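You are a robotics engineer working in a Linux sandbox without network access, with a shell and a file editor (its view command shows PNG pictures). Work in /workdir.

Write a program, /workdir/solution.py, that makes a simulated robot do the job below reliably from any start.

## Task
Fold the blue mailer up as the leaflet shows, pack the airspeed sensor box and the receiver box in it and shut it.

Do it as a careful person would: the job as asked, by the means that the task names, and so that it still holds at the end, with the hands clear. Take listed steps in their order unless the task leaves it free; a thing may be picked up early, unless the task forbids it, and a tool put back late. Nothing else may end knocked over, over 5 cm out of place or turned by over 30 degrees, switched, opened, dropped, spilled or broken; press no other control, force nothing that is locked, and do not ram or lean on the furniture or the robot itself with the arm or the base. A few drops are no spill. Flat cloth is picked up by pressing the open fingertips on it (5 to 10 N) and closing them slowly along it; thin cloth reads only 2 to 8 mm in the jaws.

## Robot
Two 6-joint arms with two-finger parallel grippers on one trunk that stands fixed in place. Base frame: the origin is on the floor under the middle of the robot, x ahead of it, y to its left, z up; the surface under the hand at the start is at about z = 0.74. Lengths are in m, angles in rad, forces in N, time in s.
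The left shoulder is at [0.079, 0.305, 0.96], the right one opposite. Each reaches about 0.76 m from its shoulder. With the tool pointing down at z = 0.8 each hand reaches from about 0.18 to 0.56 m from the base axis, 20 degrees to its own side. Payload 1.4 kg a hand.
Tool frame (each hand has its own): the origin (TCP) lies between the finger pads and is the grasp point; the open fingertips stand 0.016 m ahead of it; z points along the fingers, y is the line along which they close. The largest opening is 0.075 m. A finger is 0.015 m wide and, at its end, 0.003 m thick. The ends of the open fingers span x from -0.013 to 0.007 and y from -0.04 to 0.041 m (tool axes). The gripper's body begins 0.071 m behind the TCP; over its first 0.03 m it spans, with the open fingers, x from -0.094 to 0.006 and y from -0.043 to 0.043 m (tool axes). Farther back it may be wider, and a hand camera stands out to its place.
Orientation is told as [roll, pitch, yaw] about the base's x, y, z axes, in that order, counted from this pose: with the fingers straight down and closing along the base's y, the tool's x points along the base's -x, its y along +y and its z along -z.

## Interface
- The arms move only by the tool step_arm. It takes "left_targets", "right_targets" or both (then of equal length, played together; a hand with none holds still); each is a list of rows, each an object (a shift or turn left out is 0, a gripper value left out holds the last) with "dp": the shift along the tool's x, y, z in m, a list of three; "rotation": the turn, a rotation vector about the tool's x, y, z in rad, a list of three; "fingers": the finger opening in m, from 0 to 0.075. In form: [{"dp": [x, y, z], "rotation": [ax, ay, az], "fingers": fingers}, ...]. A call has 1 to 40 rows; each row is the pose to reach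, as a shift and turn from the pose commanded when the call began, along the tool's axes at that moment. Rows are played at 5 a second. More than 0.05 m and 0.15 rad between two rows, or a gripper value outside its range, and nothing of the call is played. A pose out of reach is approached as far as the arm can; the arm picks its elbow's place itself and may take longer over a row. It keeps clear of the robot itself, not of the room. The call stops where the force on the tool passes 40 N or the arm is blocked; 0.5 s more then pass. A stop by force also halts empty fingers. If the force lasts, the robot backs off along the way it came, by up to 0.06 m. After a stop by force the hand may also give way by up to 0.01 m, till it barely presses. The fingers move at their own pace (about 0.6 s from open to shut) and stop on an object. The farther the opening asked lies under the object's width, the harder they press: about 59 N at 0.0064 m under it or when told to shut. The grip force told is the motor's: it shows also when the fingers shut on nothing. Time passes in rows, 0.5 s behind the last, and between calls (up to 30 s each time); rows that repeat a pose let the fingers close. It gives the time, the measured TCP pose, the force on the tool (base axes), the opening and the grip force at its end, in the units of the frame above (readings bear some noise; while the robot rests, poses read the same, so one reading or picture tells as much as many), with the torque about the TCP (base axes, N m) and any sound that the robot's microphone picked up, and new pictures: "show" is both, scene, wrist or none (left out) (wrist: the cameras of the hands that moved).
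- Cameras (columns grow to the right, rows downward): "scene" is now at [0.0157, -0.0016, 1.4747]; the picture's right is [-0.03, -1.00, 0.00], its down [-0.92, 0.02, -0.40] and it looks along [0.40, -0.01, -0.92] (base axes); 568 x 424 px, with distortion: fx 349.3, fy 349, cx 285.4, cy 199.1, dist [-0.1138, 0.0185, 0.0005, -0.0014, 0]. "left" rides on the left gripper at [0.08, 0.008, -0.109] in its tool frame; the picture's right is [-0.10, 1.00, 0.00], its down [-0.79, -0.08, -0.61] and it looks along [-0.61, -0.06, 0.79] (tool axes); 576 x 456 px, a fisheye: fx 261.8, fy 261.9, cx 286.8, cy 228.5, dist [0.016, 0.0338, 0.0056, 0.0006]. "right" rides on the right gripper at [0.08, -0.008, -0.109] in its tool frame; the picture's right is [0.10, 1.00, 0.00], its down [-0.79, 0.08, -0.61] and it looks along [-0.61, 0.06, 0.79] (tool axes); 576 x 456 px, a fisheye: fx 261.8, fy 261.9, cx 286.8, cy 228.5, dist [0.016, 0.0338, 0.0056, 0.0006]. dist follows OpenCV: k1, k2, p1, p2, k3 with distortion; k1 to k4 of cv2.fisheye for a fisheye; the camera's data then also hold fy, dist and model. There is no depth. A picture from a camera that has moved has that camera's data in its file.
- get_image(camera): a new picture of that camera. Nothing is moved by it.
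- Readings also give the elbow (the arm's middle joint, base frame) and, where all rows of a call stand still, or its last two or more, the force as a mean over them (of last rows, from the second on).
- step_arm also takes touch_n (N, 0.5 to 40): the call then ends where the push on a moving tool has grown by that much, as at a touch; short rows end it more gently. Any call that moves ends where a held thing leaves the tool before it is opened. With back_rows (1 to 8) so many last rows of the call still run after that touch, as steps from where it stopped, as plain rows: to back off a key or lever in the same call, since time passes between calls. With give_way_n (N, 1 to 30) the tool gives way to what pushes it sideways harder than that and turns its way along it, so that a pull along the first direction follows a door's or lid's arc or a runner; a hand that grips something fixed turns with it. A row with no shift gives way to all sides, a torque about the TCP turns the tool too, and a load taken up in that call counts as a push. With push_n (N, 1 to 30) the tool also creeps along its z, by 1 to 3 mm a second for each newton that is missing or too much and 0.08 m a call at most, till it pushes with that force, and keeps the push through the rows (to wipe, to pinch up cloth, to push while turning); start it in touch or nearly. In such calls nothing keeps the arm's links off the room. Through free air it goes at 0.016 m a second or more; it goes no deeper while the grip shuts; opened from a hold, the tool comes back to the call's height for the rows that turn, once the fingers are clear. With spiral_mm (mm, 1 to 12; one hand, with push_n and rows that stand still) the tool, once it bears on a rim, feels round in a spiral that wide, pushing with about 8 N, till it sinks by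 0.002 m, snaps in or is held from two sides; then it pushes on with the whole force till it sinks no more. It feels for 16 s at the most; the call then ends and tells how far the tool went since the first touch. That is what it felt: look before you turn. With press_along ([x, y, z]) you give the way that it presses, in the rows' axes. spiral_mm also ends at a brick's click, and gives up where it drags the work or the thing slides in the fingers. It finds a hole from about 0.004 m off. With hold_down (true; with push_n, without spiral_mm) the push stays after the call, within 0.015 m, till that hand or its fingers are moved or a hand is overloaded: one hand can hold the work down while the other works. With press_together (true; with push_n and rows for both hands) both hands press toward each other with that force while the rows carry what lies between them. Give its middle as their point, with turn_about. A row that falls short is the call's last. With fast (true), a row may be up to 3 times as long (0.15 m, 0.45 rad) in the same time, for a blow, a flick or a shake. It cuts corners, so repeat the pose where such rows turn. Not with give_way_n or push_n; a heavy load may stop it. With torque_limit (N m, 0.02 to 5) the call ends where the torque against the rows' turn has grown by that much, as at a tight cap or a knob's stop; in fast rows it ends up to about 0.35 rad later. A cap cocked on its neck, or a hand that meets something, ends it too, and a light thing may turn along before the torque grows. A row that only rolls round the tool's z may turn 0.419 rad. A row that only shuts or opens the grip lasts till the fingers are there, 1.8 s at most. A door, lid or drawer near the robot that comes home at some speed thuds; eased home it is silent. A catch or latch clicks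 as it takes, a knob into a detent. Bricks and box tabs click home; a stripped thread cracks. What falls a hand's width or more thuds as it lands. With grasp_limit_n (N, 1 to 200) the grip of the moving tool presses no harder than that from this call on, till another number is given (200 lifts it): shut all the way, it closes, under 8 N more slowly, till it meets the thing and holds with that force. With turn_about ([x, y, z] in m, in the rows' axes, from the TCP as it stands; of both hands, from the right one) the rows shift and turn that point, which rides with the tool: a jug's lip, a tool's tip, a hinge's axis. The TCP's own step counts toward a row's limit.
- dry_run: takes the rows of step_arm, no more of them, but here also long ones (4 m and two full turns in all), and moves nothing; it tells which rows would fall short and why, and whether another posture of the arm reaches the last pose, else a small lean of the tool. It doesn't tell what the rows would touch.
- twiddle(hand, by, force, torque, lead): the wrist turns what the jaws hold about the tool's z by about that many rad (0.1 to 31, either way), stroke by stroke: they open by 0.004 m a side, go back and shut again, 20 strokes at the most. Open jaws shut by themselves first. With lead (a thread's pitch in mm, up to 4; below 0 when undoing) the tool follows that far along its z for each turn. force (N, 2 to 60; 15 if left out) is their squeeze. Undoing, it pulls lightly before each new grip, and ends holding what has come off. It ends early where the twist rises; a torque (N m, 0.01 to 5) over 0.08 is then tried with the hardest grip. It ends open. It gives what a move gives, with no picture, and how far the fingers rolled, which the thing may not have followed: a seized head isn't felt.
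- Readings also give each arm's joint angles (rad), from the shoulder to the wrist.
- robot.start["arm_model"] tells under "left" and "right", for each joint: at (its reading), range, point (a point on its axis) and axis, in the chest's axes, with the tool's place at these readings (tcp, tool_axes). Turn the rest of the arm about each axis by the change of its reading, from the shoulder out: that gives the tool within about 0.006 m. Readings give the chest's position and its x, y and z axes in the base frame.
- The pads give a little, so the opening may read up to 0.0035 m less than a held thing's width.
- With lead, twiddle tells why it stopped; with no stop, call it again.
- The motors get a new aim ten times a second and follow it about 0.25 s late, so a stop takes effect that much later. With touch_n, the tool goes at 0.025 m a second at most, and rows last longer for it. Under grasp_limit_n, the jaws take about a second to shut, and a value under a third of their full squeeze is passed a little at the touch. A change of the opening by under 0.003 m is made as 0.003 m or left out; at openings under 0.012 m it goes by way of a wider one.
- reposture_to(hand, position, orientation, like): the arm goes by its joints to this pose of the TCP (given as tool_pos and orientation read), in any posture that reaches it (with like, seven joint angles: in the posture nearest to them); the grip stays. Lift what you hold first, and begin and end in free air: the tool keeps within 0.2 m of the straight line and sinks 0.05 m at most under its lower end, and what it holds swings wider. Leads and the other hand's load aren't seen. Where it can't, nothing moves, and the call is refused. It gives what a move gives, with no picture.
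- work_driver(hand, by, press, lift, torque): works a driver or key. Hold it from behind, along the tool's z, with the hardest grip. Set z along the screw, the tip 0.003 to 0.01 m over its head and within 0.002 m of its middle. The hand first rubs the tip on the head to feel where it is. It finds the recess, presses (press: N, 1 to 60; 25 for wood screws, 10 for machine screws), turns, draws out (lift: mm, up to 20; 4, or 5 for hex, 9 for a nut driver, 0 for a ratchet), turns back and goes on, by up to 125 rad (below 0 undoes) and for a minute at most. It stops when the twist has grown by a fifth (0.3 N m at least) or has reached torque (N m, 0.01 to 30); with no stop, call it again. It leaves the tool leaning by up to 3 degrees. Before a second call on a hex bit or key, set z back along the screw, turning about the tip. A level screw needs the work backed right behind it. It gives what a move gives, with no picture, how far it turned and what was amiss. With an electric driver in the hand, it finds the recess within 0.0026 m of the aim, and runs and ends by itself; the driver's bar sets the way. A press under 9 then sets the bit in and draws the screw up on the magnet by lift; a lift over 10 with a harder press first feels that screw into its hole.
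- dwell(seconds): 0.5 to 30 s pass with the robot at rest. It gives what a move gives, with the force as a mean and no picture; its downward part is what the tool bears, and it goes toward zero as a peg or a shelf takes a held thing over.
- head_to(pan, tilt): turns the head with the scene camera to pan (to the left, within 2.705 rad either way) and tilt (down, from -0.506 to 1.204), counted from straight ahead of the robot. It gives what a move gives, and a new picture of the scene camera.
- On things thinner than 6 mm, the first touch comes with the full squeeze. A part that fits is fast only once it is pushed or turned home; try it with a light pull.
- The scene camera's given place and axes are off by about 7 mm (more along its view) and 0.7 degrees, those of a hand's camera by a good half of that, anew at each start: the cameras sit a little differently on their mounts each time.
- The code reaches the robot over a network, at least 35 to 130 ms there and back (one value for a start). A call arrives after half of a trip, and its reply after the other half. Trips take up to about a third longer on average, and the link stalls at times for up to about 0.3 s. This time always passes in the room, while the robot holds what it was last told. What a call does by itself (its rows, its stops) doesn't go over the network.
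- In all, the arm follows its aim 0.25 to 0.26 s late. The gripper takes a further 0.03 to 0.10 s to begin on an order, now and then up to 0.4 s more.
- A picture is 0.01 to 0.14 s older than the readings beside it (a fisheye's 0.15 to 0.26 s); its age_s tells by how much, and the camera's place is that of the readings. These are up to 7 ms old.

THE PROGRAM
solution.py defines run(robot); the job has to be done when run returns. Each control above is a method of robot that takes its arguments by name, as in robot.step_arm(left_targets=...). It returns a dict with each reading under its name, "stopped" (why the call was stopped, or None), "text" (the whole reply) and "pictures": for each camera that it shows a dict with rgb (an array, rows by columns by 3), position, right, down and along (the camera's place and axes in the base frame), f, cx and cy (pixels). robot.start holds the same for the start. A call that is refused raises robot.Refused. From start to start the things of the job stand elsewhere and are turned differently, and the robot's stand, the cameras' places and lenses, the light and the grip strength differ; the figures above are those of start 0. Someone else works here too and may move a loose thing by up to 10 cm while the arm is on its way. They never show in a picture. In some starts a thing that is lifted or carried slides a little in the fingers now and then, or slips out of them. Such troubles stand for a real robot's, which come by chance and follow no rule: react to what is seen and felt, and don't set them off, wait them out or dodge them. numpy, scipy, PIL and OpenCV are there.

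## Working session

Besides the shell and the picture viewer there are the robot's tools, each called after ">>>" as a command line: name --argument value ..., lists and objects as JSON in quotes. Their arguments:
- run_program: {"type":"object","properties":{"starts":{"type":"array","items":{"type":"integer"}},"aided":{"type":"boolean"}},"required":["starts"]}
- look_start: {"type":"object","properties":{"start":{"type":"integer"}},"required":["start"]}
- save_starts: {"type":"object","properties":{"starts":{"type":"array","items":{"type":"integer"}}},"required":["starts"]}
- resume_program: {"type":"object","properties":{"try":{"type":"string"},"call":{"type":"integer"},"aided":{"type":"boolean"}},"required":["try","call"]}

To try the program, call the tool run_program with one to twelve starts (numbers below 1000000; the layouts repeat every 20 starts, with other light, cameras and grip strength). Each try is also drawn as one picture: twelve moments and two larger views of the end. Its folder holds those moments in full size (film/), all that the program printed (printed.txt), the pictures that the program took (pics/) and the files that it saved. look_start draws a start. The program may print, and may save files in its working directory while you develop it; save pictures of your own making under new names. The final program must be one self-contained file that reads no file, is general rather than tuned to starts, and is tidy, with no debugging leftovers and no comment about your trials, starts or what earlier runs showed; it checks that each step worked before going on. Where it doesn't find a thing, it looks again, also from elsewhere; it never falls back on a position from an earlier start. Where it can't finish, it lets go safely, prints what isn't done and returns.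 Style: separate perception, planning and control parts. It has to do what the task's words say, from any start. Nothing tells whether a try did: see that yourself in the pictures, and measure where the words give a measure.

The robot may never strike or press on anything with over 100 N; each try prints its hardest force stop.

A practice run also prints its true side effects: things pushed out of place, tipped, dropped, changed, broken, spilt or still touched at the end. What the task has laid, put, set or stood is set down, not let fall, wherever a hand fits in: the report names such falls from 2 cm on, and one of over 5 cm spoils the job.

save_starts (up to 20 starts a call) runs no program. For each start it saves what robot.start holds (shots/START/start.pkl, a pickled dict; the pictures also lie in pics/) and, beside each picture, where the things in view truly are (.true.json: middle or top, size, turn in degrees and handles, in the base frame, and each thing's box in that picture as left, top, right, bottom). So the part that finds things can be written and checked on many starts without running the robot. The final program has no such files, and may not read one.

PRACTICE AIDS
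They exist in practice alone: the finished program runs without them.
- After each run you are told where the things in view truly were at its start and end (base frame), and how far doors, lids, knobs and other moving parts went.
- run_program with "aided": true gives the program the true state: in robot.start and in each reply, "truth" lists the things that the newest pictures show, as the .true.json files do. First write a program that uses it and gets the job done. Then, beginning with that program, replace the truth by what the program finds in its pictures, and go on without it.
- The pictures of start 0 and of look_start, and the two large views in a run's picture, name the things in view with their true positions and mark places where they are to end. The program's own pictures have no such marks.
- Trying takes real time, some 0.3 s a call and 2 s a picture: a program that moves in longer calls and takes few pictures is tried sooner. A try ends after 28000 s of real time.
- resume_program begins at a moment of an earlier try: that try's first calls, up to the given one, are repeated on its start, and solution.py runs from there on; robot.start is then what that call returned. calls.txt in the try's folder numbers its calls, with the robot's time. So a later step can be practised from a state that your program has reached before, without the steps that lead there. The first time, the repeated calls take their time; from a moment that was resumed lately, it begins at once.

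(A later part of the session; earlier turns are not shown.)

```bash
cd /workdir; cat src/p6_job.py
```

```text
# ----------------------------------------------------------------------------------------
# The job: moves that the steps are made of
# ----------------------------------------------------------------------------------------

def named(hand, **angles):
    """Angles or ranges by crease, with the side panels taken on that hand's side."""
    return {name if name in PANELS else f"{hand} {name.replace('_', ' ')}": value for name, value in angles.items()}


class Bench:
    """Keeps track of the mailer and the boxes, and moves the hands among them."""

    def __init__(self, robot):
        self.arms = Arms(robot)
        self.items = [Item("airspeed sensor box", "white", vec(76, 48, 19)), Item("receiver box", "yellow", vec(64, 42, 18))]
        self.mailer = self.clear = None
        self.holder = None      # the hand that presses the mailer down, while one does
        self.grip = None        # where the wing is pinched, while it is
        self.doubts = {}        # creases that may have moved since the last look, and their ranges

    # Moving

    def placed(self, hand, aims):
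        return [each.for_hand(hand).moved(self.mailer.pose) for each in aims]

    def move(self, hand, *aims, **options):
        """Plays aims that were planned in the mailer frame."""
        self.arms.play({hand: self.placed(hand, aims)}, **options)

    def lift(self, hand, height):
        here = self.arms[hand].aim
        self.arms.play({hand: [here.shifted(0, 0, 0), here.shifted(0, 0, height)]}, stride=25, rest=0)

    def withdraw(self, *hands, lookout=LOOKOUT):
        """From free air to the places that the mailer is looked at from."""
        x, y, yaw = self.mailer.place
        stand = flat_frame(np.clip(x, 390, 450), np.clip(y, -130, 130), np.clip(yaw, -10, 10))
        self.arms.play({hand: [lookout.for_hand(hand).moved(stand)] for hand in hands}, rest=3)
        for hand in hands:
            if self.arms[hand].adrift:
                self.arms.resync(hand)

    def back_off(self, hand):
        """Lets go and draws the fingers out of wherever they are."""
        arm = self.arms[hand]
        self.grip = None
        if arm.opening - arm.aim.opening > 30:
            with suppress(Trouble):
                self.arms.play({hand: arm.aim.shifted(0, 0, GRASP_HEIGHT + CARD - arm.aim.point[2]).landing()}, stride=15)
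        if arm.opening < 70:
            with suppress(Trouble):
                here = arm.aim.shifted(*arm.miss).opened(min(arm.opening + 20, 75) if arm.opening > 1 else 0)
                self.arms.play({hand: [here]}, rest=4, grasp_limit_n=200)
        if arm.aim.point[2] < 135 or arm.opening < 70:
            for _ in range(2):
                with suppress(Trouble):
                    self.arms.play({hand: [arm.aim.backed(45)]}, stride=20, rest=0)
            with suppress(Trouble):
                self.lift(hand, max(110 - arm.aim.point[2], 0))

    def hold(self, hand, press):
        """Presses the mailer down with one hand."""
        over = press.shifted(0, 0, 60 if self.mailer["front"] < 20 else 100)
        self.hover(hand, *[over.shifted(-45, 0, 10)] * self.wings_in(), over)
        self.holder = hand
        self.move(hand, press.shifted(0, 0, 25), rest=0)
        self.move(hand, *replace(press, point=press.point + 2 * Z).landing(), rest=2)
        if self.arms[hand].miss[2] > 10:
            raise Trouble("something is under the finger that holds the mailer")

    def let_go(self, height=105):
        hand, self.holder = self.holder, None
        self.lift(hand, height)
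        if self.wings_in():
            self.arms.play({hand: [self.arms[hand].aim.shifted(-45, 0, 5)]}, rest=0)

    def wings_in(self):
        return self.mailer["left wing"] + self.mailer["right wing"] > 60

    # Looking

    def views(self, hands=HANDS):
        return [View(self.arms, hand, self.arms.picture(hand)) for hand in hands]

    def expect(self, hand, **changes):
        """Notes where creases should now stand: the likeliest angle, the least and the most."""
        changes = named(hand, **changes)
        self.mailer = self.mailer.folded({name: angles[0] for name, angles in changes.items()})
        self.doubts.update({name: angles[1:] for name, angles in changes.items()})

    def look(self, views):
        """Updates the mailer and returns how far it is from where it was."""
        before, lift = self.mailer.place, 0.2 if self.grip is None else 2
        found, share = follow_mailer(views, self.mailer, self.doubts, lift)
        if share < 0.35:
            found, share = search_mailer(views, self.mailer, self.doubts, lift)
        if share < 0.3:
            raise Trouble("the mailer is not to be made out")
        shift = norm((found.place - before) * [1, 1, 2])
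        if len(views) == 1 and shift < 6:
            found = replace(found, place=(found.place + before) / 2)
        self.mailer, self.doubts = found, {}
        return shift

    def glance(self, hand, most=30):
        """Makes sure with one camera that the mailer is about where it was."""
        shift = self.look(self.views([hand]))
        if shift > most:
            raise Trouble("the mailer has moved")
        return shift

    def hover(self, hand, *aims):
        """Brings a hand over its work, following the mailer if that has shifted a little."""
        for _ in range(3):
            self.move(hand, *aims, rest=3)
            if self.glance(hand) < 8:
                return
            aims = aims[-1:]
        raise Trouble("the mailer does not keep its place")

    def look_round(self):
        """Views from the lookouts and from elsewhere."""
        views = []
        for lookout in OTHER_LOOKOUTS + [LOOKOUT]:
            self.withdraw(*HANDS, lookout=lookout)
            views += self.views()
        return views

    def take_stock(self):
        """Brings both hands clear and finds out how things stand."""
        if self.holder:
            self.withdraw(OTHER[self.holder])
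            self.let_go()
        self.withdraw(*HANDS)
        views = self.views()
        try:
            self.look(views)
        except Trouble:
            self.look(self.look_round())
        for item in self.items:
            if not item.packed and (item.place is None or has_left(views, item)):
                views = self.look_round()
                with suppress(Trouble):
                    item.place = find_item(views, item, self.clear, mailer=self.mailer)
                    item.packed = self.holds(item.place)
                views = views[-2:]

    def holds(self, place):
        """Whether a place is within the mailer's walls."""
        x, y, _ = apply(inv(self.mailer.pose), [*place[:2], 0])
        return self.mailer["front"] > 60 and abs(x) < WALL_X - 15 and abs(y) < SIDE_Y - 20

    # The boxes

    def sight(self, item, hand, base=0.0):
        """Finds a box that is near a hand and returns how far it is from where it was thought to be."""
        before, item.place = item.place, None
        item.place = find_item(self.views([hand]), item, TABLE.around(before, 130) & self.clear, base)
        return item.place[:2] - before[:2]

    def pick(self, item):
        """Takes a box and returns the hand that holds it."""
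        hand = choose_hand(self.arms, item.place)
        if not hand:
            raise Trouble(f"the {item} is out of reach")
        arm = self.arms[hand]
        way = self.placed(hand, [beside_mailer(item.place[0] - self.mailer.place[0])]) * (self.mailer["back"] > 15)
        self.arms.play({hand: [each.opened(75) for each in way + [grasp(hand, item.place, 75)]]}, rest=3)
        if norm(self.sight(item, hand)) > 25:
            raise Trouble(f"the {item} has moved")
        jaws = grasp(hand, item.place, GRASP_HEIGHT).opened(item.size[1] + 20)
        self.arms.play({hand: [jaws.shifted(0, 0, 30), *jaws.landing()]}, rest=2)
        if arm.miss[2] > 7 or norm(self.sight(item, hand)) > 8:
            raise Trouble(f"the {item} is not between the fingers")
        self.arms.play({hand: [jaws.opened(0)]}, rest=4, grasp_limit_n=10)
        self.check_grip(hand, item)
        return hand

    def check_grip(self, hand, item):
        if abs(self.arms[hand].opening - item.size[1]) > 6:
            item.place = None
            raise Trouble(f"the {item} is not in the jaws")

    def carry(self, hand, item, way):
        """Takes the held box straight up and along a way."""
        here = self.arms[hand].aim
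        item.place = None
        self.arms.play({hand: [here.shifted(0, 0, way[0].point[2] - here.point[2]), *way]}, stride=22, rest=3, holding=True)
        self.check_grip(hand, item)

    def set_down(self, hand, item, jaws, clearance):
        self.arms.play({hand: jaws.pushing(0, 0, -1).landing()}, stride=20, rest=2, holding=True)
        self.check_grip(hand, item)
        self.arms.play({hand: [jaws.opened(item.size[1] + clearance)]}, rest=2, grasp_limit_n=200)
        self.lift(hand, 100)
        item.place = grasped_place(jaws)


# ----------------------------------------------------------------------------------------
# The job: its steps and their order
# ----------------------------------------------------------------------------------------

MOST_TRIES = 4


class Job(Bench):
    """Does whatever the state of the mailer and the boxes calls for next."""

    def __init__(self, robot):
        super().__init__(robot)
        self.flat_place = self.work_place = None
        self.latched = []       # the sides whose tabs have clicked home
        self.tries = Counter()

    # Getting ready

    def survey(self):
        """Finds everything on the table and calibrates the arms on the flat blank."""
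        views = []
        for pose in SURVEY:
            self.arms.play({hand: [pose.for_hand(hand)] for hand in HANDS}, rest=3)
            views += self.views()
        for hand in HANDS:
            fit_mount([view for view in views if view.arm is self.arms[hand]])
        blank, share = find_blank(views)
        for arm in self.arms.arm.values():
            if share < 0.7:
                arm.calibrate(0 * arm.errors)
            arm.restate()
        if share < 0.7:
            raise Trouble("the blank is not to be made out")
        for item in self.items:
            item.place = find_item(views, item)
        self.mailer, self.clear = blank, find_clear_table(views, blank, self.items)
        self.flat_place, self.work_place = choose_places(self.clear)
        self.feel_table()

    def press_blank(self, goal):
        """Sets a fingertip of each hand on the flat blank and returns their ways to a place."""
        paths = {hand: [each.for_hand(hand) for each in dragging(self.mailer.place * flip, goal * flip, self.is_flat())]
                 for hand, flip in zip(HANDS, (vec(1, 1, 1), vec(1, -1, -1)))}
        self.arms.play({hand: [path[0].shifted(0, 0, 50)] for hand, path in paths.items()}, rest=0)
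        self.arms.play({hand: path[0].pushing(0, 0, -6).landing() for hand, path in paths.items()}, rest=2)
        return paths

    def feel_table(self):
        """Takes the fingertips' height from a touch."""
        paths = self.press_blank(self.mailer.place)
        for arm in self.arms.arm.values():
            arm.sag += np.clip(arm.miss[2] - 1.2, -5, 5)
            arm.calibrate(arm.errors)
            arm.restate()
        self.arms.play({hand: [path[0].shifted(0, 0, 70)] for hand, path in paths.items()}, rest=0)

    def set_aside(self, item):
        spot = self.better_spot(item)
        hand = self.pick(item)
        jaws = grasp(hand, spot, GRASP_HEIGHT)
        self.carry(hand, item, [jaws.shifted(0, 0, 24)])
        self.set_down(hand, item, jaws, 20)
        self.leave_box(hand)

    def leave_box(self, hand):
        if self.mailer["back"] > 15:
            self.move(hand, beside_mailer(-20).opened(75), rest=0)

    def drag_mailer(self):
        goal = self.right_place()
        self.arms.play({hand: path + [path[-1], path[-1].pushing(0, 0, -3), path[-1].shifted(0, 0, 10), path[-1].shifted(0, 0, 70)]
                        for hand, path in self.press_blank(goal).items()}, rest=0)
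        self.mailer = replace(self.mailer, place=self.mailer.place + 0.85 * (goal - self.mailer.place))

    def shift_mailer(self):
        """Slides the mailer back to its place by its front wall."""
        jaws = astride_front_wall(self.mailer["front"])
        hand = HANDS[int(self.mailer.place[1] < 4 * self.mailer.place[2])]
        self.withdraw(OTHER[hand], lookout=OTHER_LOOKOUTS[-1])
        self.hover(hand, jaws.backed(75).shifted(-20, 40, 0).opened(45), jaws.backed(60).opened(45))
        self.move(hand, jaws.opened(45), stride=20)
        self.move(hand, jaws, rest=4)
        self.mailer = replace(self.mailer, place=self.work_place)
        self.move(hand, jaws.pushing(0, 0, -0.5), stride=12, rest=3, holding=True)
        self.move(hand, jaws.opened(30), rest=3)
        self.move(hand, jaws.opened(30).backed(70), rest=0)

    # The back and front walls

    def pry(self, hand, pry):
        self.hover(hand, pry.hover().shifted(0, 0, 40), pry.hover())
        self.move(hand, *pry.touch(), rest=0)
        _, out, height = self.arms[hand].miss @ self.mailer.pose[:3, :3] * [1, SIGN[hand], 1]
        self.move(hand, *pry.lift(out, height), rest=3)

    def pry_wing(self):
        self.hold("right", HOLD_LID)
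        self.pry("left", PRY_WING)
        self.expect("left", wing=(11, -3, 35))

    def take_wing(self):
        """Pinches the lid's left wing."""
        back, lid, wing = (self.mailer[name] for name in ("back", "lid", "left wing"))
        if back < 15:
            self.hover("left", scooping_wing(147, 50))
            self.move("left", *scooping_wing(144, 1, 0.5).landing(), rest=0)
            self.move("left", scooping_wing(119, 1, 0.5), stride=10)
            self.move("left", on_wing(0, 42, 119, -1, 4, 24, 12), on_wing(0, 42, 109, -1, 14, 24, 12), stride=8)
            self.move("left", on_wing(0, 42, z=7, opening=14), on_wing(0, 42), stride=4, rest=4)
        else:
            jaws = on_wing(back, wing, opening=45, lid=lid)
            self.move("left", aim(20, 220, 130, 0, 40, 0, 45), jaws.backed(65), jaws, stride=20)
            self.move("left", jaws.opened(0), rest=4)
        if not 1.2 < self.arms["left"].opening < 4:
            raise Trouble("the wing is not in the jaws")
        self.grip = GRIP_X + self.arms["left"].miss @ self.mailer.pose[:3, 0] + 3

    def raise_back_wall(self):
        """Lifts the back wall by the wing, and slides the mailer by it to where it is folded."""
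        back = self.mailer["back"]
        self.hold("right", HOLD_FLAT_FLOOR)
        self.take_wing()
        self.expect("left", back=(60, 0, 85), lid=(12, -5, 30), wing=(15, -5, 40))
        path = [angles for angles in ((10, 36), (22, 30), (34, 25), (47, 21), (60, 17)) if angles[0] > back] + [(72, 15)]
        self.move("left", *(carrying_wing(self.grip, *angles) for angles in path), holding=True)
        self.move("left", carrying_wing(self.grip, 72, 15, 0), holding=True)
< truncated lines 327-331 >
...lf.mailer = Mailer(self.work_place + [12, 0, 0], self.mailer.angles)

    def tilt_floor(self):
        """Bends the front wall's crease by raising the floor while that wall is held on the table."""
        grip = self.grip
        self.hold("right", HOLD_FRONT_WALL)
        self.move("left", *(tilting(grip, *angles) for angles in (
            (0, 68, 15), (15, 62, 14), (30, 55, 12), (45, 45, 11), (60, 35, 10), (78, 22, 8))), holding=True)
        self.move("left", *(tilting(grip, *angles) for angles in ((60, 35, 10), (45, 45, 11), (34, 50, 12))), holding=True)
        self.let_go(70)
        self.move("left", tilting(grip, 17, 58, 14), tilting(grip, 0, 64, 15).shifted(4, 0, -3), holding=True)
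        self.expect("left", front=(34, 0, 50), back=(58, 45, 80), lid=(6, -5, 20))

    def fold_back_wall(self):
        self.raise_back_wall()
        if self.mailer["front"] < 20:
            self.tilt_floor()
        self.withdraw("right")
        self.glance("right", most=45)
        grip = self.grip
        self.hold("right", HOLD_SIDE_FLAP)
        path = ((70, 14, 0), (82, 12, 2), (95, 7, 5), (108, 2, 5), (120, -3, 5), (132, -5, 5))
        ways = [self.mailer.pose[:3, :3] @ turn(-back * Y) @ Z for back, _, _ in path]
        self.arms.track("left", self.placed("left", [carrying_wing(grip, back, wing, 1, down) for back, wing, down in path]),
                        3, [np.outer(way, way) for way in ways], holding=True)
        self.move("left", carrying_wing(grip, 143, -5, 1, 10), holding=True)
        self.arms.wait(30)
        last = carrying_wing(grip, 88, -3, 0)
        self.move("left", carrying_wing(grip, 122, -5, 0.5), carrying_wing(grip, 104, -5, 0.2), last, holding=True)
        self.move("left", last.opened(50), rest=3)
        self.grip = None
        self.move("left", last.opened(50).backed(45), aim(20, 200, 130, 0, 40, 0, 50), rest=0)
        self.expect("left", back=(84, 30, 95), lid=(0, -10, 45), wing=(2, -10, 25), front=(self.mailer["front"], 0, 90))

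    def fold_front_wall(self, hand="right"):
        self.hold(OTHER[hand], HOLD_FLOOR_BACK)
        self.glance(hand, most=12)
        front = self.mailer["front"]
        start = at_front_edge(front, 18, gap=12)
        self.move(hand, aim(-110, 100, 100, 90, -10, 15), start.shifted(0, 0, 40), start)
        self.arms.track(hand, self.placed(hand, [
            at_front_edge(front, 18), *(at_front_edge(angle, depth) for angle, depth in ((50, 15), (68, 12)) if angle > front + 5),
            on_front_wall(80, pitch=40), *map(on_front_wall, (92, 104, 116, 128, 138)), on_front_wall(142, 2.5)]), 4)
        self.arms.wait(30)
        self.move(hand, on_front_wall(120, 0.4), on_front_wall(95, 0.2), on_front_wall(70, 0))
        self.lift(hand, 60)
        self.expect(hand, front=(84, 0, 95), back=(self.mailer["back"], 55, 95))

    # The sides

    def fold_ears(self, hand):
        self.hold(OTHER[hand], HOLD_FLOOR)
        self.glance(hand, most=12)
        self.move(hand, BESIDE_EARS, rest=0)
        for wall in self.open_ears(hand):
            fold, leave = folding_ear(wall, self.mailer[wall])
            self.move(hand, *fold[:3], rest=2)
            self.move(hand, *fold[3:6], stride=12, rest=0)
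            self.move(hand, *fold[6:], stride=12)
            self.arms.wait(25)
            self.move(hand, *leave, stride=20)
            self.expect(hand, **{wall: (75, 50, 95), wall + "_ear": (96, -10, 120)})
        self.move(hand, BESIDE_EARS, rest=0)

    def straighten_walls(self, hand):
        self.hold(OTHER[hand], HOLD_FLOOR)
        self.glance(hand, most=12)
        self.move(hand, BESIDE_EARS, rest=0)
        for wall in self.leaning_walls():
            self.move(hand, *straightening(wall), stride=20)
            self.expect(hand, **{wall: (84, 50, 95)})
        self.move(hand, BESIDE_EARS, rest=0)

    def fold_side(self, hand):
        """Raises a side's outer wall, rolls its inner wall over the ears and presses its tabs home."""
        self.hold(OTHER[hand], HOLD_FLOOR)
        self.glance(hand, most=12)
        for _ in range(3):
            if self.mailer[hand + " outer"] < 15 and self.bend(hand) < 8:
                self.pry(hand, PRY_SIDE)
                self.expect(hand, inner=(15, -3, 45), top=(2, 0, 6))
                self.glance(hand)
        self.arms.play({self.holder: [self.arms[self.holder].aim.pushing(0, 0, -13)]}, rest=0)
        stands = self.mailer[hand + " outer"] > 84
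        if not stands:
            self.roll_side(hand)
        if self.latch_side(hand) or stands:
            self.latched.append(hand)
            self.mailer = self.mailer.folded(named(hand, top=80, inner=99, back_ear=90, front_ear=90))
            self.expect(hand, outer=(90, 40, 95))
        else:
            self.expect(hand, outer=(48, -3, 95), top=(50, 0, 85), inner=(64, -3, 110))
        self.expect(hand, front=(88, 60, 95), back=(88, 60, 95))

    def roll_side(self, hand):
        outer, bend = self.mailer[hand + " outer"], self.bend(hand)
        if outer < 15:
            self.move(hand, scooping_side(240, 45), scooping_side(238, 8))
            self.move(hand, scooping_side(234, 1, 2), scooping_side(214, 1, 2), scooping_side(207, 10), under_side(20, 6, 18), stride=12)
            self.move(hand, *raising_side(20), stride=20)
        elif bend < 70:
            start = under_side(outer, 8, bend - 8)
            self.move(hand, start.shifted(0, 45, 30), start.shifted(0, 30, -5), start, *raising_side(outer), stride=20)
        else:
            start = round_side(outer, 18, bend - 18, 38)
            wide = start.shifted(0, 0, 10).opened(min(start.opening + 22, 75))
            self.move(hand, wide.backed(70), wide, start, round_side((outer + 87) / 2, 18, bend - 18, 38), stride=20)
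        for step in rolling_side(bend - 15):
            self.move(hand, step, stride=20, rest=0)
        self.move(hand, astride_side(30, 26, 83, 3), astride_side(17, 28, 82, 3), stride=10, rest=2)

    def latch_side(self, hand):
        """Squeezes a rolled side and pushes it down; tells whether its tabs clicked."""
        arm, clicks = self.arms[hand], self.arms.clicks
        self.arms.play({self.holder: [self.arms[self.holder].aim.shifted(0, 0, 7)]})
        if arm.aim.point[2] > 63:
            self.move(hand, astride_side(95, 40, 84), astride_side(17, 40, 84), stride=20)
        for pinch in (30, 200, 200):
            self.move(hand, astride_side(17, 0, 88), rest=9, grasp_limit_n=pinch)
            if arm.opening < 10.5:
                break
            self.move(hand, astride_side(14, 24, 84, 2), rest=3)
        for pinch in (5, 8, 5):
            self.move(hand, astride_side(17, 14), astride_side(36, 14), stride=8, rest=2, grasp_limit_n=200)
            self.move(hand, astride_side(36, 0), rest=6)
            self.move(hand, astride_side(36, 0), rest=3, grasp_limit_n=pinch)
            for down in range(2 * pinch - 2, 2 * pinch + 14, 3):
                self.move(hand, astride_side(36, 0, down=down), rest=2)
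                if self.arms.clicks > clicks or arm.miss[2] < -18:
                    break
            self.move(hand, astride_side(36 + arm.miss[2], 0), rest=1)
            if self.arms.clicks > clicks:
                break
        self.move(hand, astride_side(arm.aim.point[2], 30), rest=3, grasp_limit_n=200)
        self.move(hand, astride_side(95, 30))
        return self.arms.clicks > clicks

    # Packing and shutting

    def fold_wing(self, hand):
        self.hold(OTHER[hand], HOLD_FLOOR_FRONT)
        self.glance(hand, most=12)
        near, fold, leave = folding_wing(self.mailer[hand + " wing"])
        self.move(hand, *near)
        self.move(hand, *fold)
        self.arms.wait(15)
        self.move(hand, *leave, rest=0)
        self.expect(hand, wing=(98, -5, 125), lid=(-2, -20, 20))

    def pack(self, item):
        if item.place is None:
            raise Trouble(f"the {item} is not to be seen")
        passage = beside_mailer(item.place[0] - self.mailer.place[0])
        hand = self.pick(item)
        *way, jaws = self.placed(hand, [passage, *packing()])
        self.carry(hand, item, way)
        self.views([hand])
        self.set_down(hand, item, jaws, 7)
        self.arms.play({hand: [self.arms[hand].aim.opened(60)]}, rest=2)
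        self.views([hand])
        item.packed = True
        self.arms.play({hand: [self.arms[hand].aim.shifted(-70, 0, 15)]}, rest=0)

    def fold_tuck(self):
        hand, tuck = HANDS[int(self.mailer.place[1] < 0)], self.mailer["tuck"]
        jaws = on_tuck(tuck, self.mailer["lid"], 40)
        self.move(hand, aim(0, 170, 260, 90, 0, 45, 40), jaws.backed(60), jaws)
        self.move(hand, jaws.opened(0), rest=4)
        self.move(hand, *(on_tuck(angle, lid, down=4) for angle, lid in ((20, 2), (45, 5), (65, 8), (82, 9)) if angle > tuck))
        self.arms.wait(10)
        self.move(hand, on_tuck(50, 4, down=1))
        self.move(hand, on_tuck(50, 4, 40), rest=3)
        self.move(hand, on_tuck(50, 4, 40).backed(70), rest=0)
        self.expect(hand, tuck=(40, -5, 80), lid=(0, -15, 20))

    def shut_lid(self):
        hand, lid = HANDS[int(self.mailer.place[1] < 0)], self.mailer["lid"]
        if lid < 60:
            near, shut = shutting(lid, self.mailer["tuck"])
        else:
            near, shut = [on_lid(lid, 5, 40, gap=70), on_lid(lid, 5, 40, gap=10)], [on_lid(90, 10, 40, 3), on_lid(90, 10, 40, 8)]
        self.move(hand, *near)
        self.move(hand, *shut, rest=3)
        self.move(hand, on_lid(90, 10, 40), on_lid(90, 10, 40, gap=60), rest=0)
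        self.expect(hand, lid=(91, -8, 95), tuck=(88, 20, 110))

    # How things stand

    def is_flat(self):
        return self.mailer["back"] < 15

    def right_place(self):
        """Where the next step needs the mailer."""
        if self.mailer["back"] >= 62:
            return self.work_place
        return self.flat_place if self.is_flat() else self.flat_place + [35, 0, 0]

    def is_in_place(self):
        return (abs(self.mailer.place - self.right_place()) < ((9, 15, 4) if self.is_flat() else (14, 25, 7))).all()

    def better_spot(self, item):
        """Where to set a box that is in the way of the next steps; None if it is not, or if there is no room."""
        needed = wanted = work_zone(self.work_place)
        if self.is_flat():
            needed = wanted = wanted | flat_zone(self.flat_place)
            if not self.is_in_place():
                needed = drag_zone(self.mailer.place, self.flat_place)
        if item.place is None or len(self.latched) == 2 or not (TABLE.cover([item.corners(item.place, margin=-5)]) & needed).any():
            return None
        others = [other.corners(other.place) for other in self.items if other is not item and other.place is not None]
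        clear = self.clear & ~TABLE.cover([*others, *self.mailer.faces()], 4)
        spot = choose_spot(self.arms, item, clear, needed | wanted)
        return choose_spot(self.arms, item, clear, needed) if spot is None else spot

    def open_ears(self, hand):
        flat_side = self.mailer[hand + " outer"] < 15
        return [wall for wall in ("back", "front") if flat_side and self.mailer[f"{hand} {wall} ear"] < 80]

    def leaning_walls(self):
        return [wall for wall in ("back", "front") if self.mailer[wall] < 81]

    def bend(self, hand):
        """How far a side's inner wall is turned against its outer wall."""
        return self.mailer[hand + " top"] + self.mailer[hand + " inner"]

    def open_steps(self):
        """The steps that are still needed, in their order, each with its arguments."""
        if self.mailer is None:
            yield self.survey,
            return
        mailer = self.mailer
        self.latched = [hand for hand in self.latched if mailer[hand + " outer"] > 80]
        for item in self.items:
            if self.tries[self.title(self.set_aside, item)] < MOST_TRIES and self.better_spot(item) is not None:
                yield self.set_aside, item
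        if not self.is_in_place() and mailer["lid"] < 60:
            yield self.drag_mailer if mailer["front"] < 62 else self.shift_mailer,
        if self.is_flat() and mailer["left wing"] < 7:
            yield self.pry_wing,
        if mailer["back"] < 62 or mailer["front"] < 20:
            yield self.fold_back_wall,
        if mailer["front"] < 62:
            yield self.fold_front_wall,
        for hand in HANDS[::-1]:
            if self.open_ears(hand):
                yield self.fold_ears, hand
        flat_sides = [hand for hand in HANDS if mailer[hand + " outer"] < 15]
        if self.leaning_walls() and flat_sides and self.tries[self.title(self.straighten_walls, flat_sides[0])] < 2:
            yield self.straighten_walls, flat_sides[0]
        for hand in HANDS:
            if hand not in self.latched:
                yield self.fold_side, hand
        for hand in HANDS:
            if mailer[hand + " wing"] < 87 and not any(item.packed for item in self.items):
                yield self.fold_wing, hand
        for item in self.items:
            if not item.packed:
                yield self.pack, item
        if mailer["tuck"] < 30:
            yield self.fold_tuck,
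        if mailer["lid"] < 87:
            yield self.shut_lid,

    @staticmethod
    def title(step, *arguments):
        return " ".join([step.__name__.replace("_", " "), *(f"({each})" for each in arguments)])

    def attempt(self, step, *arguments):
        """Does a step, gets clear if it goes wrong, and looks at what came of it."""
        title = self.title(step, *arguments)
        self.tries[title] += 1
        if self.tries[title] > (2 * MOST_TRIES if step in (self.drag_mailer, self.shift_mailer) else MOST_TRIES):
            raise Trouble(f"{title} does not succeed")
        try:
            step(*arguments)
        except Trouble as trouble:
            print(f"{title}: {trouble}")
            for hand in HANDS:
                if hand != self.holder:
                    self.back_off(hand)
            self.doubt_all()
        if self.mailer is not None:
            self.take_stock()

    def doubt_all(self):
        """Any crease that is not locked may have moved."""
        if len(self.latched) < 2:
            self.doubts.update(front=(-3, 95), back=(-3, 95))
        self.doubts.update(lid=(-20, 95), tuck=(-5, 110))
        for hand in HANDS:
            self.doubts.update(named(hand, wing=(-8, 120)))
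            if hand not in self.latched and self.mailer and self.mailer["front"] > 60:
                self.doubts.update(named(hand, back_ear=(-10, 120), front_ear=(-10, 120),
                                         outer=(-3, 95), top=(0, 85), inner=(-3, 110)))


def run(robot):
    job = Job(robot)
    try:
        while step := next(job.open_steps(), None):
            job.attempt(*step)
    except Trouble as trouble:
        for hand in HANDS:
            job.back_off(hand)
        print(f"Gave up: {trouble}.")
```

```bash
cd /workdir; sed -n 322,334p src/p6_job.py; echo ------; cat dev/tail.py; echo ------; cat dev/show.py; echo -----; cat dev/tr.py; echo ----; cat dev/real.py; cat dev/ed.py; cat dev/mock3.py
```

```text
        self.take_wing()
        self.expect("left", back=(60, 0, 85), lid=(12, -5, 30), wing=(15, -5, 40))
        path = [angles for angles in ((10, 36), (22, 30), (34, 25), (47, 21), (60, 17)) if angles[0] > back] + [(72, 15)]
        self.move("left", *(carrying_wing(self.grip, *angles) for angles in path), holding=True)
        self.move("left", carrying_wing(self.grip, 72, 15, 0), holding=True)
        self.let_go(80)
        goal = carrying_wing(self.grip, 72, 15, 0).shifted(16, 0, -4).pushing(1, 0, 0)
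        self.arms.play({"left": [self.arms["left"].aim.pushing(0, 0, -1), goal.moved(flat_frame(*self.work_place + [8, 0, -4]))]},
                       stride=15, rest=2, holding=True)
        self.mailer = Mailer(self.work_place + [12, 0, 0], self.mailer.angles)

    def tilt_floor(self):
        """Bends the front wall's crease by raising the floor while that wall is held on the table."""
------

# ---------------- dev tail ----------------
import pickle,time,traceback,glob,os
np.set_printoptions(precision=1,suppress=True,linewidth=200)
NAMES={'front wall':'front','back wall':'back','lid':'lid','tuck flap':'tuck'}
for w_ in HANDS:
    for k_,v_ in (('outer wall','outer'),('wall top','top'),('inner wall','inner'),('back ear','back ear'),('front ear','front ear'),('lid wing','wing')): NAMES[w_+' '+k_]=w_+' '+v_
def ab(n): return {'front':'F','back':'B','lid':'L','tuck':'T'}.get(n) or n[0]+{'outer':'O','top':'P','inner':'I','back ear':'BE','front ear':'FE','wing':'W'}[n.split(' ',1)[1]]
def true_mailer(T):
    m=T.get('blue mailer'); P={NAMES[k[12:]]:t for k,t in T.items() if k[12:] in NAMES and k.startswith('blue mailer') and 'now' in t}; a={k:t['now'] for k,t in P.items()}
    if not m: return None,a
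    A=[(0,0)];B=[m['centre'][:2]]
    for n,p in {'front':(-56.4,0),'back':(56.4,0),'left outer':(0,93.2),'right outer':(0,-93.2)}.items():
        if n in P and 'pivot' in P[n]: A.append(p); B.append(P[n]['pivot'][:2])
    A=np.array(A,float);B=1000*np.array(B); yaw=(m['yaw']+180)%180-90
    if len(A)>2:
        u=A-A.mean(0); b=B-B.mean(0); yaw=np.clip(np.degrees(np.arctan2((u[:,0]*b[:,1]-u[:,1]*b[:,0]).sum(),(u*b).sum())),yaw-.5,yaw+.5)
    place=np.r_[B.mean(0)-turn(yaw*Z)[:2,:2]@A.mean(0),yaw]
    for n,s,kids in (('back',1,('lid','left back ear','right back ear')),('front',-1,('left front ear','right front ear'))):
        v=[apply(inv(flat_frame(*place)),1000*np.array(P[k]['pivot'])-740*Z) for k in kids if k in P and 'pivot' in P[k]]
        if n not in a and v and not m['tilt']: a[n]=float(np.degrees(np.arctan2(v[0][2]-1.3,s*v[0][0]-56.4)).round())
    return place,a
class Spy:
    def __init__(s,robot): s.robot=robot; s.start=robot.start; s.Refused=robot.Refused; s.n=0; s.truth={}; s.trace=[]; s.time=0
    def __getattr__(s,name):
        def f(**kw):
            s.n+=1; r=getattr(s.robot,name)(**kw); s.truth.update({t['name']:t for t in r.get('truth',[])}); s.time=r.get('time',s.time)
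            odd=[l[:110] for l in r['text'].split('\n') if 'reach' in l or 'heard' in l and 'click, click' not in l or 'stop' in l.lower()]
            if odd: print('  !!',s.n,odd)
            s.last=r; return r
        return f
def fmt(a,keys=None): return ' '.join(f'{ab(k)}={v:.0f}' for k,v in a.items() if (k in keys if keys is not None else abs(v)>=1))
DEV=dict(G=np.eye(4),looks=[],states={},step='',known={},trace=[])
def shot(v): return dict(hand=v.arm.hand,pic={**v.picture,'rgb':cv2.imencode('.png',v.picture['rgb'])[1]},arms={a.hand:(a.reading,a.joints,a.opening) for a,_,_ in v.stance})
_views=Bench.views
def views(s,hands=HANDS):
    spy=s.arms.robot; spy.truth={}; V=_views(s,hands)
    DEV['looks'].append(dict(step=DEV['step'],n=spy.n,shots=[shot(v) for v in V],truth=dict(spy.truth),prior=s.mailer and (s.mailer.place,dict(s.mailer.angles)),doubts=dict(s.doubts),items=[i.place for i in s.items],tool={h:s.arms[h].tool for h in HANDS},known=dict(DEV['known'])))
    return V
Bench.views=views
def gauged(place):
    M=DEV['G']@flat_frame(*place); return vec(M[0,3],M[1,3],turn_vector(M[:3,:3])[2])
_look=Bench.look
def look(s,V):
    doubts=dict(s.doubts); before=s.mailer.place; d=_look(s,V); spy=s.arms.robot; place,ang=true_mailer(spy.truth); DEV['known'].update(ang)
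    DEV['looks'][-1]['result']=(s.mailer.place,dict(s.mailer.angles)); note=''
    if place is not None:
        e=s.mailer.place-gauged(place); bad={k:v for k,v in ang.items() if abs(s.mailer[k]-v)>7}
        if norm(e*[1,1,2])>6: note+=f' PLACE-ERR{e}'
        if bad: note+=' TRUE '+fmt(bad,bad)+' EST '+fmt(s.mailer.angles,bad)
    DEV['line']=f"({s.mailer.place[0]:.0f} {s.mailer.place[1]:.0f} {s.mailer.place[2]:.0f}) "+fmt({**s.mailer.angles,**ang},doubts)
    if note or VERBOSE: print(f'  look {spy.n}',DEV['line'],note)
    return d
Bench.look=look
_play=Arms.play
def play(s,paths,**k):
    _play(s,paths,**k); spy=s.robot; place,ang=true_mailer({t['name']:t for t in spy.last.get('truth',[])}); DEV['known'].update(ang)
    DEV['trace'].append(dict(step=DEV['step'],n=spy.n,time=spy.time,place=None if place is None else gauged(place),ang=ang,tilt=spy.truth.get('blue mailer',{}).get('tilt'),
        hands={h:(s[h].aim.point,s[h].miss,s[h].aim.force,s[h].opening,spy.last.get(h+'_finger_force'),s[h].aim.force-np.linalg.solve(s[h].softness,s[h].miss),s[h].tool) for h in paths},items={n:spy.truth[n] for n in ('airspeed sensor box','receiver box') if n in spy.truth}))
Arms.play=play
def run(robot):
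    spy=Spy(robot); first=0
    if RESUME:
        name=RESUME[0] if isinstance(RESUME[0],str) else [n for n in RESUME if n[0].split('start')[1]==os.getcwd().split('start')[1]][0]
        name,n=RESUME if isinstance(name,str) else name
        old=pickle.load(open(f'/workdir/runs/{name}/dev.pkl','rb')); spy.start=old['start']; job=Job(spy); spy.n=n
        DEV.update(G=old['G'],states={k:v for k,v in old['states'].items() if k<=spy.n}); first,state=DEV['states'][spy.n]; thaw(job,state)
    else: job=Job(spy)
    DEV['start']={k:v for k,v in spy.start.items() if k!='pictures'}
    try:
        for i in range(first,first+LAST):
            DEV['states'][spy.n]=(i,freeze(job)); step=HOOK(job,i-first) or next(job.open_steps(),None)
            if not step: print('DONE',spy.n,f't{spy.time:.0f}'); break
            DEV['step']=step[0].__name__+''.join(' '+getattr(a,'colour',str(a)) for a in step[1:]); n0=spy.n; DEV['line']=''
            try: job.attempt(*step)
            finally: print(f'{DEV["step"]} @{n0}',DEV['line'])
            if step[0].__name__=='survey' and job.mailer:
                place,_=true_mailer(spy.truth)
                if place is not None: DEV['G']=job.mailer.pose@inv(flat_frame(*place))
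        DEV['states'][spy.n]=(i+1,freeze(job))
    except Exception as e: print('FAILED',spy.n,repr(e),'' if isinstance(e,Trouble) else traceback.format_exc()[-900:])
    finally:
        DEV['cal']={h:(job.arms[h].errors,job.arms[h].mount,job.arms[h].sag) for h in HANDS}; DEV['clear']=job.clear; pickle.dump(DEV,open('dev.pkl','wb'))
def plain(o):
    if isinstance(o,(Aim,Row,Mailer,Item)): return ('@',type(o).__name__,{k:plain(v) for k,v in vars(o).items() if k!='frames'})
    if isinstance(o,Counter): return copy(o)
    if isinstance(o,list): return [plain(v) for v in o]
    if isinstance(o,dict): return {k:plain(v) for k,v in o.items()}
    return copy(o)
def rich(o):
    if isinstance(o,tuple) and len(o)==3 and isinstance(o[0],str) and o[0]=='@': return globals()[o[1]](**{k:rich(v) for k,v in o[2].items()})
    if isinstance(o,Counter): return copy(o)
    if isinstance(o,list): return [rich(v) for v in o]
    if isinstance(o,dict): return {k:rich(v) for k,v in o.items()}
    return o
def freeze(job): return plain({k:v for k,v in vars(job).items() if k!='arms'}),{h:plain({k:v for k,v in vars(job.arms[h]).items() if 'chain' not in k}) for h in HANDS},job.arms.clicks
def thaw(job,state):
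    vars(job).update(rich(state[0])); job.arms.clicks=state[2]
    for h in HANDS: vars(job.arms[h]).update(rich(state[1][h])); job.arms[h].calibrate(job.arms[h].errors)
------
# python dev/show.py run n1,n2 [truth|result|none] [scale] [cols]
exec(open('/workdir/dev/real.py').read())
D,A=load(sys.argv[1]); ns=list(map(int,sys.argv[2].split(','))); mode=(sys.argv+['truth'])[3]; sc=float((sys.argv+['1','1'])[4]) if len(sys.argv)>4 else 1; ims=[]
for L in D['looks']:
    if L['n'] in ns:
        m=truth_of(D,L)[0] if mode=='truth' else Mailer(*L.get('result',L['prior']))
        for v in views_of(A,L): im=wire(v,m,sc,mode!='none'); cv2.putText(im,f"{L['n']} {v.arm.hand}",(5,20),0,.6,(0,255,255)); ims.append(im)
sheet(ims,int(sys.argv[5]) if len(sys.argv)>5 else min(3,len(ims)))
-----
# python dev/tr.py 078_start0 [from] [to]
import pickle,sys,numpy as np,glob
np.set_printoptions(precision=0,suppress=True,linewidth=220,formatter={'float':lambda x:f'{x:.0f}'})
D=pickle.load(open(glob.glob(f'/workdir/runs/{sys.argv[1]}')[0]+'/dev.pkl','rb')); a=int(sys.argv[2]) if len(sys.argv)>2 else 0; b=int(sys.argv[3]) if len(sys.argv)>3 else 9999
def ab(n): return {'front':'F','back':'B','lid':'L','tuck':'T'}.get(n) or n[0]+{'outer':'O','top':'P','inner':'I','back ear':'BE','front ear':'FE','wing':'W'}[n.split(' ',1)[1]]
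K={};P=None;st=''
for t in D['trace']:
    ch={k:v for k,v in t['ang'].items() if abs(v-K.get(k,0))>=1}; K.update(ch); mv=t['place'] is not None and (P is None or np.abs(t['place']-P).max()>.8)
    if mv: P=t['place']
    if a<=t['n']<=b:
        if t['step']!=st: st=t['step']; print('--',st)
        print(t['n'],f"t{t['time']:.0f}",' '.join(f"{h[0]}{v[0]} m{v[1]}"+(f" f{v[2]}" if np.abs(v[2]).max()>.5 else '')+(f" F{v[5]}" if len(v)>5 and np.abs(v[5]-v[2]).max()>1.5 else '')+f" w{v[3]:.0f}"+(f" g{v[4]:.0f}" if np.isscalar(v[4]) and v[3]>1 and v[4]>1.5 else '') for h,v in t['hands'].items()),'|',f'({P[0]:.0f} {P[1]:.0f} {P[2]:.1f})' if mv else '',f"tilt{t['tilt']:.0f}" if t['tilt'] else '',' '.join(f'{ab(k)}={v:.0f}' for k,v in ch.items()))
----
import glob,pickle,time,sys,os
for f in sorted(glob.glob('/workdir/src/p*.py')): exec(compile(open(f).read(),f,'exec'))
np.set_printoptions(precision=2,suppress=True,linewidth=200)
class Still:
    def __init__(s,st): s.start=st
def tru(r,n):
    for t in r.get('truth',[]):
        if t['name']==n: return t
def overlay(view,mailer,reach=3,extra=()):
    im=cv2.resize((255*(view.picture['rgb'][...,::-1]/255.)**0.75).astype(np.uint8),None,fx=2,fy=2,interpolation=cv2.INTER_CUBIC)
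    im[cv2.resize(view.usable,None,fx=2,fy=2)<0.5,2]+=50
    p=view.expected_edges(mailer)[0]; o=view.find_edges(mailer,reach)[0]
    for (u,v),d in zip(view.project(p),o): cv2.circle(im,(int(2*u+.5),int(2*v+.5)),2,(0,255,0) if abs(d)<1.5 else (0,0,255),-1)
    for P in extra: cv2.polylines(im,[cv2.convexHull(np.int32(2*view.project(P)))],True,(255,0,255))
    return im
def survey(s,run='077'):
    st,L=pickle.load(open(f'/workdir/runs/{run}_start{s}/log.pkl','rb')); A=Arms(Still(st)); V=[]
    for r,_ in L:
        [A[h].note(r) for h in HANDS]; V+=[View(A,h,r['pictures'][h]) for h in HANDS]
    return st,A,V
CHEAT=False;VERBOSE=False;RESUME=None;LAST=99
exec(open('/workdir/dev/tail.py').read().split('class Spy')[0])
def load(run):
    D=pickle.load(open(f'/workdir/runs/{run}/dev.pkl','rb')); A=Arms(Still(D['start']))
    for h in HANDS: A[h].sag=(D['cal'][h]+(0,))[2]; A[h].calibrate(D['cal'][h][0]); A[h].mount=D['cal'][h][1]
    return D,A
def views_of(A,L):
    V=[]
    for s in L['shots']:
        for h,(r,j,o) in s['arms'].items(): A[h].reading,A[h].joints,A[h].opening=r,j,o
        V.append(View(A,s['hand'],{**s['pic'],'rgb':cv2.imdecode(s['pic']['rgb'],1)}))
    return V
def truth_of(D,L):
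    p,a=true_mailer(L['truth'])
    if p is None: return None,a
    M=D['G']@flat_frame(*p); return Mailer(vec(M[0,3],M[1,3],turn_vector(M[:3,:3])[2]),{**L['known'],**a}),a
def wire(view,mailer,scale=1,edges=True):
    im=cv2.resize((255*(view.picture['rgb'][...,::-1]/255.)**0.7).astype(np.uint8),None,fx=scale,fy=scale,interpolation=cv2.INTER_CUBIC)
    im[cv2.resize(view.usable,im.shape[1::-1])<0.5,2]+=40
    if edges:
        p=view.expected_edges(mailer)[0]; o=view.find_edges(mailer,3)[0]
        for (u,v),d in zip(view.project(p),o): cv2.circle(im,(int(scale*u+.5),int(scale*v+.5)),1,(0,255,0) if abs(d)<1.5 else (0,0,255),-1)
    return im
def sheet(ims,cols=3,name='tmp/a.png'):
    ims=ims+[ims[0]*0]*(-len(ims)%cols); cv2.imwrite('/workdir/'+name,np.vstack([np.hstack(ims[i:i+cols]) for i in range(0,len(ims),cols)]))
import glob
def sub(old,new,n=1):
    hits=[p for p in sorted(glob.glob('/workdir/src/p*.py'))+['/workdir/dev/tail.py'] if old in open(p).read()]
    assert len(hits)==1,(len(hits),old[:70]); s=open(hits[0]).read(); assert n==0 or s.count(old)==n,(s.count(old),old[:70]); open(hits[0],'w').write(s.replace(old,new))
def between(a,b,new):
    "replaces from the start of a up to the start of b"
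    hits=[p for p in sorted(glob.glob('/workdir/src/p*.py'))+['/workdir/dev/tail.py'] if a in open(p).read()]
    assert len(hits)==1,(len(hits),a[:70]); s=open(hits[0]).read(); assert s.count(a)==1,a; i=s.index(a); j=s.index(b,i+1) if b else len(s); open(hits[0],'w').write(s[:i]+new+s[j:])
# python dev/mock3.py y0 [x0]: plays all steps after the survey on ideal arms; reports reach, chest and hand gaps
import sys; sys.path.insert(0,'/workdir/dev')
import geo,numpy as np
exec(open('/workdir/dev/real.py').read())
def M(T): T=T.copy(); T[:3,3]=T[:3,3]/1000+[0,0,.74]; return T
st=pickle.load(open('/workdir/shots/9/start.pkl','rb'))
class R:
    start=st; Refused=RuntimeError
def mock(y0,x0=None,steps=None):
    job=Job(R()); A=job.arms; W={}
    def play(paths,stride=30,rest=1,holding=False,**k):
        plans={h:A[h].plan(a,stride) for h,a in paths.items()}; n=max(map(len,plans.values())); W['t']=W.get('t',0)+.2*(n+rest)+.6
        for i in range(n-1,-1,-2):
            rows=[plans[h][min(i,len(plans[h])-1)] if h in plans else A[h].last for h in HANDS]; T=[A[h].chain.forward(r.joints)[0] for h,r in zip(HANDS,rows)]
            for h,r,t in zip(HANDS,rows,T):
                if h in plans:
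                    W['lean']=max(W.get('lean',(0,)),(round(norm(turn_vector(t[:3,:3].T@r.aim.attitude))),h[0]))
                    if t[0,3]<330: W['chest']=min(W.get('chest',(99,)),(geo.chest(M(t),r.aim.opening/1000),h[0]))
            if norm(T[0][:3,3]-T[1][:3,3])<220: W['gap']=min(W.get('gap',(99,)),geo.handgap(M(T[0]),rows[0].aim.opening/1000,M(T[1]),rows[1].aim.opening/1000))
        for h,p in plans.items():
            A[h].last=p[-1]; A[h].joints=p[-1].joints; A[h].opening=max(p[-1].aim.opening,W.get('w',2.2))
    A.play=play; A.wait=lambda s:W.update(t=W['t']+s)
    def look(*a,**k): job.doubts={}; return 0
    job.look=look; job.views=lambda *a:[]; job.sight=lambda *a:vec(0,0); globals()['has_left']=lambda *a:False; job.better_spot=lambda i:None; L=job.latch_side; job.latch_side=lambda h:L(h) or True
    job.flat_place=vec(268,y0,5); job.work_place=vec(x0 or WORK_X,y0,0); job.mailer=Mailer(job.flat_place); job.withdraw(*HANDS)
    job.items[0].place=vec(545,y0+215,0); job.items[1].place=vec(510,y0-200,90); total=0
    for i in range(40):
        if steps: f,*a=steps(job,i) or [None]
        else: f,*a=next(job.open_steps(),[None])
        if not f: break
        W.clear(); e=''
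        if f.__name__=='pack': W['w']=a[0].size[1]
        try: f(*a); job.take_stock()
        except Trouble as t: print(y0,f.__name__,a,t); break
        total+=W.pop('t',0); W.pop('w',0)
        o={k:v for k,v in W.items() if (k=='lean' and v[0]>2) or (k=='chest' and v[0]<10) or (k=='gap' and v[0]<15)}
        if o or e: print(y0,i,f.__name__,a if f.__name__!='pack' else '',o,e)
    print('time',round(total))
if len(sys.argv)>1:
  for y in sys.argv[1].split(','): mock(float(y),float(sys.argv[2]) if len(sys.argv)>2 else None)
```

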